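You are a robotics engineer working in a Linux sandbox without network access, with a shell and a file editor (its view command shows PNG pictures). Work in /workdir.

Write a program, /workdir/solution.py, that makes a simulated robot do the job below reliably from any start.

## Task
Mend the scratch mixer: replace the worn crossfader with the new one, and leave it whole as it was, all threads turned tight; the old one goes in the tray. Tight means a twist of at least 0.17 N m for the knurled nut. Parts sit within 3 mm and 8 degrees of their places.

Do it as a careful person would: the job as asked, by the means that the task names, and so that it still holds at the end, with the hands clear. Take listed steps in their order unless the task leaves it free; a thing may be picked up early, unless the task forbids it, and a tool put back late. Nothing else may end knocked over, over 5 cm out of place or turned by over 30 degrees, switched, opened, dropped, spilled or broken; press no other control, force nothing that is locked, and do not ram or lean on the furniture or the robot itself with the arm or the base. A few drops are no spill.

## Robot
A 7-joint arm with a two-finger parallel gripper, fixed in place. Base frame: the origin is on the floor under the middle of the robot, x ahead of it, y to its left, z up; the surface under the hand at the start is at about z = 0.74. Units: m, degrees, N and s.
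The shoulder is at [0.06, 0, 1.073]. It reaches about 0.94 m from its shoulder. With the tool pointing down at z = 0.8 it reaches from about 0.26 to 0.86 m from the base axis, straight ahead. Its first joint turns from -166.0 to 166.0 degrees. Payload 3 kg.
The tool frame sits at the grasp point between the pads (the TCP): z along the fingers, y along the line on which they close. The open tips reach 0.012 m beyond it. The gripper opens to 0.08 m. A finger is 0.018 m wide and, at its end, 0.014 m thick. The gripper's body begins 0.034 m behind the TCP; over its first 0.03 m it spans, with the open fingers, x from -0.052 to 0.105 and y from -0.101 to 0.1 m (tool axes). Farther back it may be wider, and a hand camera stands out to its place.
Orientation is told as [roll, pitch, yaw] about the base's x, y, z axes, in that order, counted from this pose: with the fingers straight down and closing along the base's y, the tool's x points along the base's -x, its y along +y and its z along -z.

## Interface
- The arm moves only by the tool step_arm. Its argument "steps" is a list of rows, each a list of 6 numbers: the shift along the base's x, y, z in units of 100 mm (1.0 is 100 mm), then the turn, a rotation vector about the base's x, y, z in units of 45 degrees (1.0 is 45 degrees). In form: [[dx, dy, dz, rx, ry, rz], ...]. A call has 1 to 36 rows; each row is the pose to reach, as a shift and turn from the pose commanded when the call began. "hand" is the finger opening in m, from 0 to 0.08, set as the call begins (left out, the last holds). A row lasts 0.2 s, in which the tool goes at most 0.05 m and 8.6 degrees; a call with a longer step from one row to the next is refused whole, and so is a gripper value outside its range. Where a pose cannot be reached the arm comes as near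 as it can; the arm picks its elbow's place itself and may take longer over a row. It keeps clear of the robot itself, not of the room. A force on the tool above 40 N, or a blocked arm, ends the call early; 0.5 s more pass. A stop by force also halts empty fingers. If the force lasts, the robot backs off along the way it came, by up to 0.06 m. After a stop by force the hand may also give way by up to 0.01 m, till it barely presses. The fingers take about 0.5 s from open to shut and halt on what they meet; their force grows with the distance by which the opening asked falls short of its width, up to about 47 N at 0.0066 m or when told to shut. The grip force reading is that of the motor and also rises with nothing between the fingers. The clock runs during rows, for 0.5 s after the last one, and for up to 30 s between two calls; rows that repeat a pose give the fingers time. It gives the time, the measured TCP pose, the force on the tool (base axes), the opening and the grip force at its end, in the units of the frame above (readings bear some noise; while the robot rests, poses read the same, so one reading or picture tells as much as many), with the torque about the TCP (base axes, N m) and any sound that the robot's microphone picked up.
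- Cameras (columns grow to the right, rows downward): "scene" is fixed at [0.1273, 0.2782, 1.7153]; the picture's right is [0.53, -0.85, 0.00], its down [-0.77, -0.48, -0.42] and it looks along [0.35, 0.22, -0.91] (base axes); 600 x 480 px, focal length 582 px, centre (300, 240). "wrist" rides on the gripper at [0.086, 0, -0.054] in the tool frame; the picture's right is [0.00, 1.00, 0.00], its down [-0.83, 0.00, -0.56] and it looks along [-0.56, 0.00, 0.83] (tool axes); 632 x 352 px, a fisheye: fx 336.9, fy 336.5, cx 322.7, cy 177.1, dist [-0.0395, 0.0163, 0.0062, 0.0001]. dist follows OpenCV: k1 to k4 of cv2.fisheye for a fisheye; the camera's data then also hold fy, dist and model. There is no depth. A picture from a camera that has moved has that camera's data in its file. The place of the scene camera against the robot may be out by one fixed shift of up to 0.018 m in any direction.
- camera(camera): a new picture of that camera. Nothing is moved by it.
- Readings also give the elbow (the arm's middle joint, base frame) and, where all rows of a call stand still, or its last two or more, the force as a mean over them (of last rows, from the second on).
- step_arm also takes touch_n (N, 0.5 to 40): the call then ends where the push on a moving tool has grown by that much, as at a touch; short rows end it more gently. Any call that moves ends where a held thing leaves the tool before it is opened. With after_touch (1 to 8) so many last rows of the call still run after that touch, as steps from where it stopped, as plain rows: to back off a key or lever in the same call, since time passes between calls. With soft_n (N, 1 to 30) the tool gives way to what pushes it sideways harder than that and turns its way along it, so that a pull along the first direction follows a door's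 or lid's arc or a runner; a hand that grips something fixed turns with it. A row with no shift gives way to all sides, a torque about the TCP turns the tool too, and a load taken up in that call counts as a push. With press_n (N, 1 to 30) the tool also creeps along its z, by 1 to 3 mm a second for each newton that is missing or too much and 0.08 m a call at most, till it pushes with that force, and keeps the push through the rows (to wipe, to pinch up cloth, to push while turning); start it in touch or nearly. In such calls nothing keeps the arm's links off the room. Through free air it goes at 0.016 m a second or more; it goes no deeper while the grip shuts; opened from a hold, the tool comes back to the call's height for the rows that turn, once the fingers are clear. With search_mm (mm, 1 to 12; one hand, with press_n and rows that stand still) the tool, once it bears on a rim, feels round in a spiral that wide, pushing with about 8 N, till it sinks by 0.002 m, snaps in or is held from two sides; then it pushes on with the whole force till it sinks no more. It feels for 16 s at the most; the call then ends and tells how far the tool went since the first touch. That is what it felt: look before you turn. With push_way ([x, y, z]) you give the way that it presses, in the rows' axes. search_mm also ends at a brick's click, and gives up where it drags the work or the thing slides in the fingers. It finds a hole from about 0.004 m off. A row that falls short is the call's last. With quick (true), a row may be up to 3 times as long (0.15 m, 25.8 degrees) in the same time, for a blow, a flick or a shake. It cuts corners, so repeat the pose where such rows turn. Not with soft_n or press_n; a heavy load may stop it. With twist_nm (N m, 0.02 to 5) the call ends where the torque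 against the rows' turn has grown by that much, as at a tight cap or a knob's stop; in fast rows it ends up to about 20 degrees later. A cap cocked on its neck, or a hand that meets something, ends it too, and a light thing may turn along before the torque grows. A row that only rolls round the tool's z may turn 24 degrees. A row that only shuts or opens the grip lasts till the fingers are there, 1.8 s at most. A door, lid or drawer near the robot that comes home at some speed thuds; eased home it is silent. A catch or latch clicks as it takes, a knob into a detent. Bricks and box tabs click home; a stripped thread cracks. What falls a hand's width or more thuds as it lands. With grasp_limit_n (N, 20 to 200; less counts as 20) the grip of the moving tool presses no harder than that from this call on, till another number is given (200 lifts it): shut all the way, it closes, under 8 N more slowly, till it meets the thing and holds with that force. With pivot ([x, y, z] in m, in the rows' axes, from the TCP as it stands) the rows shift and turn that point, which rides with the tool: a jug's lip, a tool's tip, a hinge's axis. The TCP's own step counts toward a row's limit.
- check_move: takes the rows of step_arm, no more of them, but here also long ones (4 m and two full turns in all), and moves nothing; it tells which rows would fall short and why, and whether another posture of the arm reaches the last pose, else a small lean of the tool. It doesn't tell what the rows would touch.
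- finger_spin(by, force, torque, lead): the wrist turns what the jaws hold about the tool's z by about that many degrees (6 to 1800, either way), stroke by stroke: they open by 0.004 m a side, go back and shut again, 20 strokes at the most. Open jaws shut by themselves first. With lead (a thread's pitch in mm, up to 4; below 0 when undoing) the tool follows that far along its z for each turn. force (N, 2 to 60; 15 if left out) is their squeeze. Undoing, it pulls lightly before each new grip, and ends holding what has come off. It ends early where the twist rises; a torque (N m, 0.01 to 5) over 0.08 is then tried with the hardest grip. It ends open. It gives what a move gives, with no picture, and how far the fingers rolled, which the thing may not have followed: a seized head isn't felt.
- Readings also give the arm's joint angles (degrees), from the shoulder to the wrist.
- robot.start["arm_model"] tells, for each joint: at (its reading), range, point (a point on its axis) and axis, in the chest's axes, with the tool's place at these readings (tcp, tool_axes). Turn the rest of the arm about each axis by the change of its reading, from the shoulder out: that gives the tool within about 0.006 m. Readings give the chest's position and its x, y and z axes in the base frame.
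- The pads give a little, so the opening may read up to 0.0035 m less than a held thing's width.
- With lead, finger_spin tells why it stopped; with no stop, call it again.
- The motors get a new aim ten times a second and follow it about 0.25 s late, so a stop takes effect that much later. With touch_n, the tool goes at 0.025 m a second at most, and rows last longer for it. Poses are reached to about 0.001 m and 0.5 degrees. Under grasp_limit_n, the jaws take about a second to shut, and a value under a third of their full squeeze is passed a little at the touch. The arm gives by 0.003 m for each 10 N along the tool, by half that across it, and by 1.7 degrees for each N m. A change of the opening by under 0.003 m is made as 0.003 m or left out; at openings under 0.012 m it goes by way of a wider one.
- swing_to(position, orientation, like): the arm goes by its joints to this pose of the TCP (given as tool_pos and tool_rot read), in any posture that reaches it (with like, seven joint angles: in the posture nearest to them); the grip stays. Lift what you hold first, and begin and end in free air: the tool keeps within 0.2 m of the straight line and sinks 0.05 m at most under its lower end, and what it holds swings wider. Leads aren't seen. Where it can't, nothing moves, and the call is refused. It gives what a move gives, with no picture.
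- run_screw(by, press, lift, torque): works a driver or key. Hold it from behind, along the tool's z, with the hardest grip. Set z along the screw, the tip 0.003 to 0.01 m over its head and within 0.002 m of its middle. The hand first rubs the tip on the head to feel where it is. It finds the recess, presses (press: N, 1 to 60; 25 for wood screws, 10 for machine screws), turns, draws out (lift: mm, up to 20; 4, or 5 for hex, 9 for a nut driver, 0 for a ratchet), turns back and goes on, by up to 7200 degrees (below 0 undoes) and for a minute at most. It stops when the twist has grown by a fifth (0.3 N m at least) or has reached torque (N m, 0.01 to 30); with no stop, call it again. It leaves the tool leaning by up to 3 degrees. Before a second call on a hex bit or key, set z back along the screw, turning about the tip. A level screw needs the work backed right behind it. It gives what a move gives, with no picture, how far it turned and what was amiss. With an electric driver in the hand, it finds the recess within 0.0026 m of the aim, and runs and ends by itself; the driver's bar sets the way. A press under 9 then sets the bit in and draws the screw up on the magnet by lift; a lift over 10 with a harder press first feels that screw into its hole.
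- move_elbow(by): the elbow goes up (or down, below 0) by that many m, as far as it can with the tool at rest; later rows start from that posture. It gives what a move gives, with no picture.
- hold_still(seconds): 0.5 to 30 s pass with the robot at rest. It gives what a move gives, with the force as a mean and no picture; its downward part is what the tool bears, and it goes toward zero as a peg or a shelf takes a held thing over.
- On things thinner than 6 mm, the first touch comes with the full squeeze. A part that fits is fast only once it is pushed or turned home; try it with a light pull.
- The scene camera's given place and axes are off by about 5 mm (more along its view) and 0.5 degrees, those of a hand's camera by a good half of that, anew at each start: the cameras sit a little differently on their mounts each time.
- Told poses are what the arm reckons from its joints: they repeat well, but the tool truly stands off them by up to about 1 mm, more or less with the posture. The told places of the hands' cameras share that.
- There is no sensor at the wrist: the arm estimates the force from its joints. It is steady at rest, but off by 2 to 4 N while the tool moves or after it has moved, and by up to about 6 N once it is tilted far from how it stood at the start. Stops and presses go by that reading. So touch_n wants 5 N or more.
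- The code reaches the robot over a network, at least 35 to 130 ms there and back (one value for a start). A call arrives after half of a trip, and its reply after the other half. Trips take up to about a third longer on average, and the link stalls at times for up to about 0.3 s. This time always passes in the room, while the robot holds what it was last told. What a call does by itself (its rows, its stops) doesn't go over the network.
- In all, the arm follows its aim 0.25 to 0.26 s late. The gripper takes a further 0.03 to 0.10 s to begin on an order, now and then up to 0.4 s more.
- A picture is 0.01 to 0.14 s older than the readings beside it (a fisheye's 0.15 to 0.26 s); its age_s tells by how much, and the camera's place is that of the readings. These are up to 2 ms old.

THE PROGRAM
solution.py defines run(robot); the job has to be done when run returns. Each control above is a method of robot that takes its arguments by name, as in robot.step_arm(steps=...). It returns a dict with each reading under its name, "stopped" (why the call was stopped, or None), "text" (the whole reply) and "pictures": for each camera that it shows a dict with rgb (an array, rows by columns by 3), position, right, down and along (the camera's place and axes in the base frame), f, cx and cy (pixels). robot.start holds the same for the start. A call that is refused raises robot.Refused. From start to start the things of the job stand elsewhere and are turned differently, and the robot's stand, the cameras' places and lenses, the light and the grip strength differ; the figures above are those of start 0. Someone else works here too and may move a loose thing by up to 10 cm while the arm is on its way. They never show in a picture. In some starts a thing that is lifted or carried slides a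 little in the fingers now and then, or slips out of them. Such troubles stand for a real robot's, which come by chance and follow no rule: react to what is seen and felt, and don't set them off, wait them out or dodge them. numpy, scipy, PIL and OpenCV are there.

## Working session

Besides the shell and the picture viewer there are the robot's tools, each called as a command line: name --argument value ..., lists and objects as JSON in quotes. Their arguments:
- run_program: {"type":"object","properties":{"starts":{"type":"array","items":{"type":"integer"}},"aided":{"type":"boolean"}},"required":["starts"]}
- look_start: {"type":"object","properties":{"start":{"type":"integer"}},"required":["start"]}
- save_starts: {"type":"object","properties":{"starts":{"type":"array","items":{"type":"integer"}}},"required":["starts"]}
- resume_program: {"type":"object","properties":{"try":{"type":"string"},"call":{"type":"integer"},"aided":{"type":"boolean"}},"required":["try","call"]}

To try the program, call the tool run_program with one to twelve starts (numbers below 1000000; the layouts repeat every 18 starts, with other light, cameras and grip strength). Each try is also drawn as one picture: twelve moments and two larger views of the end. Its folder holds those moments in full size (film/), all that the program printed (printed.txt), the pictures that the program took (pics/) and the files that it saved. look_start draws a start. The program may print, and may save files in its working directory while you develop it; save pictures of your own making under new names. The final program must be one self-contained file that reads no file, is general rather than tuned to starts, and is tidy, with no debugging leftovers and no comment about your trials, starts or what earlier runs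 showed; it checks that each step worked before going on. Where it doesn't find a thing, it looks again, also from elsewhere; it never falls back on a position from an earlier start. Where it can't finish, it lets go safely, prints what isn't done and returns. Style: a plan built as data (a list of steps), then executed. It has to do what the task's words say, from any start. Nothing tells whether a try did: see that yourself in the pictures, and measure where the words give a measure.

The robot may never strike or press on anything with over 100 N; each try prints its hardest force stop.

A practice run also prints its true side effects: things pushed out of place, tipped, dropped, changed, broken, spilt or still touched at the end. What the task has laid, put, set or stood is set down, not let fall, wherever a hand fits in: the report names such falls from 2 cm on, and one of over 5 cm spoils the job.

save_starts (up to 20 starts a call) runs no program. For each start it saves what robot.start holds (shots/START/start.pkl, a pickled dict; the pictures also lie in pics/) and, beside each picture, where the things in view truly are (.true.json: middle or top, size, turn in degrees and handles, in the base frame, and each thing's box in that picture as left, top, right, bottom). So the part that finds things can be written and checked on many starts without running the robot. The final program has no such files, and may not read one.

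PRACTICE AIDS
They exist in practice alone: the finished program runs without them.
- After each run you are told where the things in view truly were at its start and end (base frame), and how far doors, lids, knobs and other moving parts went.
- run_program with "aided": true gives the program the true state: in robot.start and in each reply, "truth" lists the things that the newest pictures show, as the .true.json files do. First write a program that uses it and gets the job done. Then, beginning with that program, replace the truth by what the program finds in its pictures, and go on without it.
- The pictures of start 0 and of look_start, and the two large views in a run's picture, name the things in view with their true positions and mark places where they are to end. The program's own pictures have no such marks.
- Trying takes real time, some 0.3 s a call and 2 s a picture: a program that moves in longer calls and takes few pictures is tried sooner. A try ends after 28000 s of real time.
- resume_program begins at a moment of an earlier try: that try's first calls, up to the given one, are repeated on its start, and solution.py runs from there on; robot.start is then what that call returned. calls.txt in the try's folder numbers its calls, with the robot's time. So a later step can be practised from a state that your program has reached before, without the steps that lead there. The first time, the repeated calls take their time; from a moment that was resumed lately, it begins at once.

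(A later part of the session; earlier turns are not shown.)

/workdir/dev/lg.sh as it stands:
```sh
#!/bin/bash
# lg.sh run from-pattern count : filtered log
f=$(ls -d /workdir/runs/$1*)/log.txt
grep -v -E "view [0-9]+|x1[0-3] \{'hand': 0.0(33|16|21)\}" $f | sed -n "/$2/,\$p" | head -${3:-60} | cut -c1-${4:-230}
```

resume_program --try "017_start7" --call 49 --aided true

```text
start 7: the program ran to its end; ended at 174 s after 110 calls; force stops 0; side effects: none; picture: runs/021_start7/film.png
truly, at the start (base frame, m): scratch mixer middle [0.657, 0.383, 0.781], turned -85.0 degrees; fader cover middle [0.581, 0.376, 0.804], turned -85.0 degrees; fader cap middle [0.581, 0.376, 0.824], turned -85.0 degrees; new crossfader middle [0.674, 0.088, 0.751], turned -74.0 degrees; knurled nut middle [0.576, 0.427, 0.82], turned -85.0 degrees; knurled nut middle [0.586, 0.325, 0.82], turned -85.0 degrees; worn crossfader middle [0.581, 0.376, 0.805], turned -85.0 degrees; scrap tray top [0.628, 0.59, 0.744], turned -83.0 degrees; spare part holder middle [0.585, 0.21, 0.747], turned -90.0 degrees; speaker driver middle [0.535, -0.01, 0.748], turned -90.0 degrees; scratch mixer channel two fader middle [0.69, 0.346, 0.801], slid to 0.036 (shut 0.0, open 0.045); grille cap middle [0.63, -0.01, 0.75], turned -90.0 degrees; scratch mixer channel two gain knob middle [0.745, 0.327, 0.803], turned to 0.0 degrees (shut -140.0, open 140.0); felt ring middle [0.535, -0.09, 0.749], turned -90.0 degrees; scratch mixer channel one fader middle [0.682, 0.426, 0.801], slid to 0.036 (shut 0.0, open 0.045); ear pad middle [0.725, -0.015, 0.749], turned -90.0 degrees
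truly, at the end (base frame, m): scratch mixer middle [0.657, 0.383, 0.781], turned -85.0 degrees; fader cover middle [0.581, 0.376, 0.804], turned -85.0 degrees; fader cap middle [0.485, 0.267, 0.749], turned -60.0 degrees; new crossfader middle [0.674, 0.088, 0.751], turned -74.0 degrees; knurled nut middle [0.576, 0.427, 0.82], turned -85.0 degrees; knurled nut middle [0.586, 0.325, 0.82], turned -104.0 degrees; worn crossfader middle [0.581, 0.376, 0.805], turned -85.0 degrees; scrap tray top [0.628, 0.59, 0.744], turned -83.0 degrees; scratch mixer channel two fader middle [0.69, 0.346, 0.801], slid to 0.036 (shut 0.0, open 0.045); scratch mixer channel one fader middle [0.682, 0.426, 0.801], slid to 0.036 (shut 0.0, open 0.045); spare part holder middle [0.585, 0.21, 0.747], turned -90.0 degrees; scratch mixer channel two gain knob middle [0.745, 0.327, 0.803], turned to 0.0 degrees (shut -140.0, open 140.0); scratch mixer channel one gain knob middle [0.732, 0.454, 0.803], turned to 0.0 degrees (shut -140.0, open 140.0); tray middle [0.628, 0.59, 0.752], turned -83.0 degrees; grille cap middle [0.63, -0.01, 0.75], turned -90.0 degrees; leaflet middle [0.964, 0.354, 0.873], turned -92.0 degrees
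truly, parts that move: scratch mixer channel two fader slides from 0 (shut) to 45 (open) mm: 36 at the start, 36 to 36 on the way, 36 at the end; scratch mixer channel two gain knob turns from -140 (shut) to 140 (open) degrees: 0 at the start, 0 to 0 on the way, 0 at the end; scratch mixer channel one fader slides from 0 (shut) to 45 (open) mm: 36 at the start, 36 to 36 on the way, 36 at the end; scratch mixer channel one gain knob turns from -140 (shut) to 140 (open) degrees: 0 at the start, 0 to 0 on the way, 0 at the end
nut -85.0
tw0.15:STOP roll 6 nut 5 M -0.05 | tw0.2:STOP roll 12 nut 7 M -0.05 | tw0.25:STOP roll 11 nut -1 M -0.01 | tw0.3:STOP roll 12 nut 1 M -0.13 | tw0.35:STOP roll 30 nut 14 M 0.05 | tw0.4:run roll 60 nut 8 M -0.18 | tw0.5:run roll 60 nut 2 M 0.07 | twNone:run roll 60 nut 1 M 0.06 | twNone:run roll 60 nut 1 M 0.02 | tw0.2:STOP roll 8 nut 0 M -0.11 | tw0.25:STOP roll 16 nut 1 M 0.02 | tw0.3:STOP roll 11 nut 0 M -0.02
undone to -16.0
tw0.15:STOP roll 10 nut 10 M 0.04 | tw0.2:STOP roll 33 nut 33 M -0.03 | tw0.25:run roll 35 nut 32 M 0.22 | tw0.25:STOP roll 20 nut 12 M -0.12 | tw0.25:STOP roll 4 nut 1 M 0.00
```

```bash
cd /workdir && cat > dev/exp_torque.py <<'EOF'
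import numpy as np
def run(robot):
    def yaw(d):
        p=np.array(d['tool_pos']); t=[t for t in robot.camera(camera='wrist')['truth'] if t['name']=='knurled nut']
        t=min(t,key=lambda t:np.linalg.norm(np.array(t['centre'])-p)); return t['yaw']
    def roll(a,step,**k):
        n=int(np.ceil(abs(a)/step)); return robot.step_arm(steps=[[0]*6]+[[0,0,0,0,0,a/45*(i+1)/n] for i in range(n)],**k)
    out=[]
    for i in range(14):
        d=roll(-125 if i==0 else -170,23,hand=0.016 if i<4 else 0.005,grasp_limit_n=200,quick=True)
        out.append('%.0f(%.0fN)'%(yaw(d),d['grip_force'])+(d['text'][d['text'].find('heard'):][:30] if 'heard' in d['text'] else ''))
        roll(170,23,hand=0.033,quick=True)
    print(out)
    robot.step_arm(steps=[[0,0,.3,0,0,0]],hand=0.04)
EOF
cp dev/exp_torque.py solution.py; dev/lg.sh 017_start8 "stand the new" 26 200 | tail -22; grep -B3 -A8 "SETBACK" runs/017_start10/log.txt | grep -v view | cut -c1-200
```

```text
[ 85  145.5] chose cost 0.11 (best 0.11) (577.3 271.8 766.0 yaw 170.2 tilt 180.0) wind -80
[ 86  148.3]    x8 {'hand': 0.04} [577.7, 271.6, 820.7] [0.0, 0.1, -9.6] F [0.9, 0.6, -0.3] gap 39.9 
[ 87  148.3] shows new fader True 0.76 (575.4 264.8 751.0 yaw 170.2 tilt 90.0) TRUE d=[-0.9, -0.3, 0.0] yaw 170.0 tilt 90
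[ 88  149.5]    x2 {'hand': 0.04} [576.3, 271.2, 801.8] [0.0, 0.1, -9.6] F [0.3, 0.0, -0.3] gap 39.9 
[ 89  151.7]    x8 {'touch_n': 7} [576.7, 272.0, 765.9] [0.1, 0.0, -10.0] F [-1.0, 1.6, 1.2] gap 39.9 
[ 90  152.8]    x1 {'hand': 0} [576.7, 271.9, 766.0] [0.1, 0.1, -10.0] F [-1.2, 1.7, 1.0] gap 13.0 
[ 91  154.4]    x5  [577.0, 271.7, 820.6] [0.0, 0.0, -10.0] F [-0.2, 1.2, -0.8] gap 13.0 
[ 92  154.4] chose cost 0.52 (best 0.52) (723.5 120.3 757.0 yaw -60.0 tilt 128.0) wind 66
[ 93  158.3]    x15  [725.8, 116.8, 820.5] [-0.1, -0.3, 29.5] F [-1.4, 0.9, -0.9] gap 13.0 
[ 94  158.3] in hand new fader [0.83, 0.85, 0.82] off [ 0.  0. -0.] [0. 0. 0.] TRUE d=[-0.7, 0.5, -0.5] yaw -151.0 tilt 91
[ 95  159.5]    x2  [725.5, 116.9, 791.2] [0.3, 0.1, 30.0] F [-1.5, 0.1, -0.4] gap 13.0 
[ 96  161.6]    x7 {'touch_n': 7} [725.1, 117.4, 765.5] [0.3, 0.1, 30.0] F [-1.1, -0.9, 2.1] gap 13.0 stopped in row 7: TOUCH
[ 97  162.7]    x1 {'hand': 0.04} [725.5, 116.8, 765.5] [0.3, 0.1, 30.0] F [-0.5, -0.7, 0.2] gap 40.1 
[ 98  164.3]    x5  [725.2, 116.5, 820.5] [0.3, 0.1, 30.1] F [0.0, 0.1, -0.5] gap 40.1 
[ 99  164.3] chose cost 0.01 (best 0.01) (723.4 120.1 865.0 yaw -125.6 tilt 180.0) wind 0
[100  166.1]    x5 {'hand': 0.08} [723.2, 120.3, 865.2] [-0.1, 0.1, 54.6] F [1.2, 0.9, -1.4] gap 80.0 
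[101  166.1] shows new fader True 0.65 (728.8 110.7 751.0 yaw -150.2 tilt 89.7) TRUE d=[-0.2, 0.5, 0.1] yaw -150.0 tilt 90
[103  169.1]    x10 {'hand': 0.08} [723.3, 120.0, 811.5] [0.0, 51.7, 119.6] F [1.0, -0.3, -1.2] gap 80.0 
[104  169.1] shows new fader True 0.76 (728.0 110.7 751.0 yaw -150.2 tilt 89.7) TRUE d=[-1.0, 0.5, 0.1] yaw -150.0 tilt 90
[105  170.3]    x2 {'hand': 0.08} [722.9, 120.3, 792.2] [0.0, 51.6, 120.1] F [0.4, -1.1, -2.5] gap 80.0 
[106  172.6]    x8 {'touch_n': 7} [722.9, 120.6, 757.2] [0.0, 51.6, 120.1] F [2.5, -1.2, -1.9] gap 80.0 
[107  174.1]    x1 {'hand': 0} [722.7, 120.3, 757.3] [0.1, 51.7, 119.8] F [1.8, -0.9, -2.0] gap 73.5 
[220  336.4] shows cover True 0.79 (599.4 -309.2 740.0 yaw -165.1 tilt 0.1) TRUE d=[55.3, -1.2, 0.0] yaw -163.0 tilt 0
[221  337.5]    x2 {'hand': 0.06} [600.3, -309.2, 788.6] [0.0, 0.0, 15.1] F [1.1, -2.2, -0.4] gap 59.9 
[222  339.2]    x7 {'touch_n': 7} [599.7, -309.4, 770.8] [0.1, 0.0, 15.2] F [-0.9, -2.3, 0.8] gap 59.9 stopped in row 6: TOUCH
[222  339.2] !!!!! SETBACK the fingers met something on their way to the cover
[223  340.2]    x1 {'hand': 0.0759} [599.7, -309.4, 770.9] [0.1, 0.0, 14.7] F [-0.7, -1.7, -0.2] gap 75.9 
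[224  342.4]    x8  [599.8, -308.9, 865.0] [0.1, 0.0, 14.7] F [-1.1, -4.0, -2.3] gap 75.9 
[225  342.4] chose cost 0.01 (best 0.01) (599.3 -309.2 865.0 yaw -162.3 tilt 180.0) wind 0
[226  343.4]    x2 {'hand': 0.08} [599.7, -309.2, 865.1] [0.0, 0.1, 17.4] F [-1.0, -2.7, -2.1] gap 79.9 
[227  343.4] shows cover False 0.29 (579.5 -296.5 740.0 yaw -163.3 tilt 0.1) TRUE d=[38.5, 11.5, 0.0] yaw -163.0 tilt 0
[227  343.4] sightings cover [('0.41', '(563.3 -301.3 740.0 yaw 16.8 tilt 0.0)')]
[227  343.4] shows cover False 0.41 (563.3 -301.3 740.0 yaw 16.8 tilt 0.0) TRUE d=[22.3, 6.7, 0.0] yaw -163.0 tilt 0
```

resume_program --try "017_start7" --call 49 --aided true

```text
start 7: the program ran to its end; ended at 135 s after 43 calls; force stops 0; side effects: none; picture: runs/022_start7/film.png
truly, at the start (base frame, m): scratch mixer middle [0.657, 0.383, 0.781], turned -85.0 degrees; fader cover middle [0.581, 0.376, 0.804], turned -85.0 degrees; fader cap middle [0.581, 0.376, 0.824], turned -85.0 degrees; new crossfader middle [0.674, 0.088, 0.751], turned -74.0 degrees; knurled nut middle [0.576, 0.427, 0.82], turned -85.0 degrees; knurled nut middle [0.586, 0.325, 0.82], turned -85.0 degrees; worn crossfader middle [0.581, 0.376, 0.805], turned -85.0 degrees; scrap tray top [0.628, 0.59, 0.744], turned -83.0 degrees; spare part holder middle [0.585, 0.21, 0.747], turned -90.0 degrees; speaker driver middle [0.535, -0.01, 0.748], turned -90.0 degrees; scratch mixer channel two fader middle [0.69, 0.346, 0.801], slid to 0.036 (shut 0.0, open 0.045); grille cap middle [0.63, -0.01, 0.75], turned -90.0 degrees; scratch mixer channel two gain knob middle [0.745, 0.327, 0.803], turned to 0.0 degrees (shut -140.0, open 140.0); felt ring middle [0.535, -0.09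, 0.749], turned -90.0 degrees; scratch mixer channel one fader middle [0.682, 0.426, 0.801], slid to 0.036 (shut 0.0, open 0.045); ear pad middle [0.725, -0.015, 0.749], turned -90.0 degrees
truly, at the end (base frame, m): scratch mixer middle [0.656, 0.383, 0.781], turned -85.0 degrees; fader cover middle [0.581, 0.376, 0.804], turned -85.0 degrees; fader cap middle [0.485, 0.267, 0.749], turned -60.0 degrees; new crossfader middle [0.674, 0.088, 0.751], turned -74.0 degrees; knurled nut middle [0.576, 0.427, 0.82], turned -85.0 degrees; knurled nut middle [0.585, 0.325, 0.82], turned -136.0 degrees; worn crossfader middle [0.581, 0.376, 0.805], turned -85.0 degrees; scrap tray top [0.628, 0.59, 0.744], turned -83.0 degrees; scratch mixer channel two fader middle [0.689, 0.346, 0.801], slid to 0.036 (shut 0.0, open 0.045); scratch mixer channel one fader middle [0.682, 0.425, 0.801], slid to 0.036 (shut 0.0, open 0.045); spare part holder middle [0.585, 0.21, 0.747], turned -90.0 degrees; scratch mixer channel two gain knob middle [0.744, 0.327, 0.803], turned to 0.0 degrees (shut -140.0, open 140.0); scratch mixer channel one gain knob middle [0.732, 0.454, 0.803], turned to 0.0 degrees (shut -140.0, open 140.0); tray middle [0.628, 0.59, 0.752], turned -83.0 degrees; grille cap middle [0.63, -0.01, 0.75], turned -90.0 degrees; leaflet middle [0.964, 0.354, 0.873], turned -92.0 degrees
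truly, parts that move: scratch mixer channel two fader slides from 0 (shut) to 45 (open) mm: 36 at the start, 36 to 36 on the way, 36 at the end; scratch mixer channel two gain knob turns from -140 (shut) to 140 (open) degrees: 0 at the start, 0 to 0 on the way, 0 at the end; scratch mixer channel one fader slides from 0 (shut) to 45 (open) mm: 36 at the start, 36 to 36 on the way, 36 at the end; scratch mixer channel one gain knob turns from -140 (shut) to 140 (open) degrees: 0 at the start, 0 to 0 on the way, 0 at the end
['-130(46N)', '-131(46N)', '-131(45N)', '-132(46N)', '-132(46N)', '-133(46N)', '-133(46N)', '-134(46N)', '-134(46N)', '-134(46N)', '-135(46N)', '-136(45N)', '-136(46N)', '-136(46N)']
```

```bash
cd /workdir && sed -n '/^\[107 /,/^\[122 /p' runs/017_start8/log.txt | grep -v view | cut -c1-260; echo; cat runs/017_start*/log.txt | grep "in hand" | awk '{ $1="";$2=""; print }' | sed -E 's/.*in hand //; s/ TRUE.*tilt/ tilt/' | grep -v -E "\[0. 0. 0.\]" | cut -c1-120 | head -20; cat runs/017_start*/log.txt | grep "in hand" | python3 -c "
import sys,re,collections
d=collections.defaultdict(list)
for l in sys.stdin:
    m=re.search(r'in hand (.*?) \[(.*?)\]',l); d[m.group(1)].append(max(map(float,m.group(2).split(',')[:2])))
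for k,v in d.items(): v.sort(); print(k,len(v),v[:5],v[len(v)//2])"
```

```text
[107  174.1]    x1 {'hand': 0} [722.7, 120.3, 757.3] [0.1, 51.7, 119.8] F [1.8, -0.9, -2.0] gap 73.5 
[108  175.7]    x5  [722.7, 120.3, 812.3] [0.1, 51.6, 119.9] F [1.2, -0.6, -4.1] gap 30.9 stopped in row 5: the held thing left the tool; the commanded pose is now the measured one
[108  175.7] !!!!! SETBACK the new fader slipped out of the fingers
[109  176.7]    x1 {'hand': 0.0469} [722.6, 120.2, 812.4] [0.2, 51.6, 119.9] F [1.3, -0.8, -3.6] gap 46.6 
[110  178.4]    x5  [722.4, 120.2, 864.9] [0.2, 51.6, 119.9] F [0.6, -1.1, -2.1] gap 46.6 
[111  178.4] chose cost 0.01 (best 0.01) (723.1 119.5 865.0 yaw -125.6 tilt 180.0) wind 0
[112  180.8]    x8 {'hand': 0.08} [722.7, 119.1, 865.2] [0.0, 0.0, 54.4] F [-0.3, 1.1, 0.3] gap 79.6 
[113  180.8] shows new fader False 0.21 (728.7 88.4 806.0 yaw -150.1 tilt 89.6) TRUE d=[-11.3, -9.8, 55.1] yaw -151.0 tilt 90
[113  180.8] sightings new fader [('0.71', '(739.4 98.3 751.0 yaw -150.6 tilt 90.0)')]
[113  180.8] shows new fader True 0.71 (739.4 98.3 751.0 yaw -150.6 tilt 90.0) TRUE d=[-0.5, 0.1, 0.0] yaw -151.0 tilt 90
[115  184.0]    x10 {'hand': 0.08} [733.8, 108.4, 812.2] [-0.3, 52.0, 119.0] F [0.7, -1.0, -2.4] gap 79.6 
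[116  184.0] shows new fader True 0.78 (738.8 98.7 751.0 yaw -150.8 tilt 90.0) TRUE d=[-1.2, 0.5, 0.0] yaw -151.0 tilt 90
[117  185.2]    x2 {'hand': 0.08} [733.4, 108.4, 791.6] [-0.3, 52.0, 119.0] F [0.1, -0.7, -2.5] gap 79.6 
[118  187.3]    x7 {'touch_n': 7} [733.3, 108.1, 757.4] [0.5, 52.1, 119.6] F [0.0, 0.4, -1.1] gap 79.6 
[119  188.8]    x1 {'hand': 0} [733.5, 107.8, 756.8] [0.5, 52.1, 119.6] F [0.2, 0.3, -1.3] gap 73.5 
[120  190.6]    x5  [733.8, 108.1, 812.4] [0.6, 52.1, 119.6] F [0.4, -0.1, -3.1] gap 73.5 
[121  190.6] chose cost 0.14 (best 0.14) (564.4 128.7 766.0 yaw -100.0 tilt 142.0) wind 22
[122  190.6] chose cost 0.01 (best 0.01) (565.4 134.6 865.0 yaw -121.6 tilt 180.0) wind 0

cap [0.85, 0.85, 0.62] off [-1.9 0.1 0.4] [ 0.9 -1.7 -0.1] tilt 1
new fader [0.87, 0.87, 0.71] off [-1.3 -0.2 -0.4] [ 0. -0.4 0.1] tilt 90
left nut [0.88, 0.41, 0.14] off [-2.2 0. 0.2] [0.1 0.2 0. ] tilt 0
cap [0.8, 0.54, 0.21] off [-1. 0.9 -1. ] [-0. -1.4 0. ] tilt 0
new fader [0.83, 0.83, 0.75] off [0.1 0.1 0.5] [0.4 3.1 0.1] tilt 38
new fader [0.82, 0.83, 0.79] off [0.1 0.1 0.5] [0.4 3.1 0.1] tilt 3
left nut [0.86, 0.86, 0.25] off [-0.3 0.8 1.3] [0.6 0.1 0. ] tilt 1
left nut [0.86, 0.86, 0.31] off [-1.4 0.6 -0.3] [0.4 0.2 0. ] tilt 1
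cap [0.86, 0.56, 0.14] off [-1.2 0.6 -0.3] [ 0.4 0.1 -0.1] tilt 0
cap [0.92, 0.93, 0.73] off [-1.1 0.2 0.5] [-0.6 0.2 0.4] tilt 1
right nut [0.85, 0.85, 0.24] off [-1.4 0.5 1.9] [ 0.5 -0. 0. ] tilt 0
new fader [0.87, 0.87, 0.35] off [-1.7 0.3 -0. ] [1.1 0.8 0.1] tilt 91
new fader [0.8, 0.82, 0.71] off [-2.2 0.1 2.2] [0.2 2.1 0.1] tilt 38
new fader [0.87, 0.87, 0.84] off [-2.2 0.1 2.2] [0.2 2.1 0.1] tilt 2
left nut [0.72, 0.73, 0.54] off [-1.2 -0.3 1.7] [-0.1 -1.5 0. ] tilt 1
new fader [0.83, 0.83, 0.33] off [-2.1 0.7 0. ] [ 0.4 -1.4 -0.1] tilt 0
left nut [0.84, 0.24, 0.16] off [-2.1 0.4 -1.3] [1.1 0.5 0. ] tilt 2
cap [0.88, 0.35, 0.54] off [-1.6 0.2 -0. ] [-0.2 0.3 0.2] tilt 1
right nut [0.89, 0.89, 0.68] off [-1.3 -0.1 1.9] [-0. 0.3 0. ] tilt 0
new fader [0.85, 0.85, 0.18] off [-1.5 1.1 1.2] [-0. 0.6 -0.2] tilt 90
cap 23 [0.8, 0.81, 0.84, 0.84, 0.85] 0.87
right nut 23 [0.71, 0.78, 0.79, 0.81, 0.81] 0.84
new fader 44 [0.77, 0.79, 0.8, 0.81, 0.81] 0.86
left nut 23 [0.73, 0.77, 0.77, 0.81, 0.82] 0.86
cover 22 [0.72, 0.77, 0.8, 0.81, 0.82] 0.85
worn fader 22 [0.66, 0.67, 0.69, 0.69, 0.71] 0.76
```

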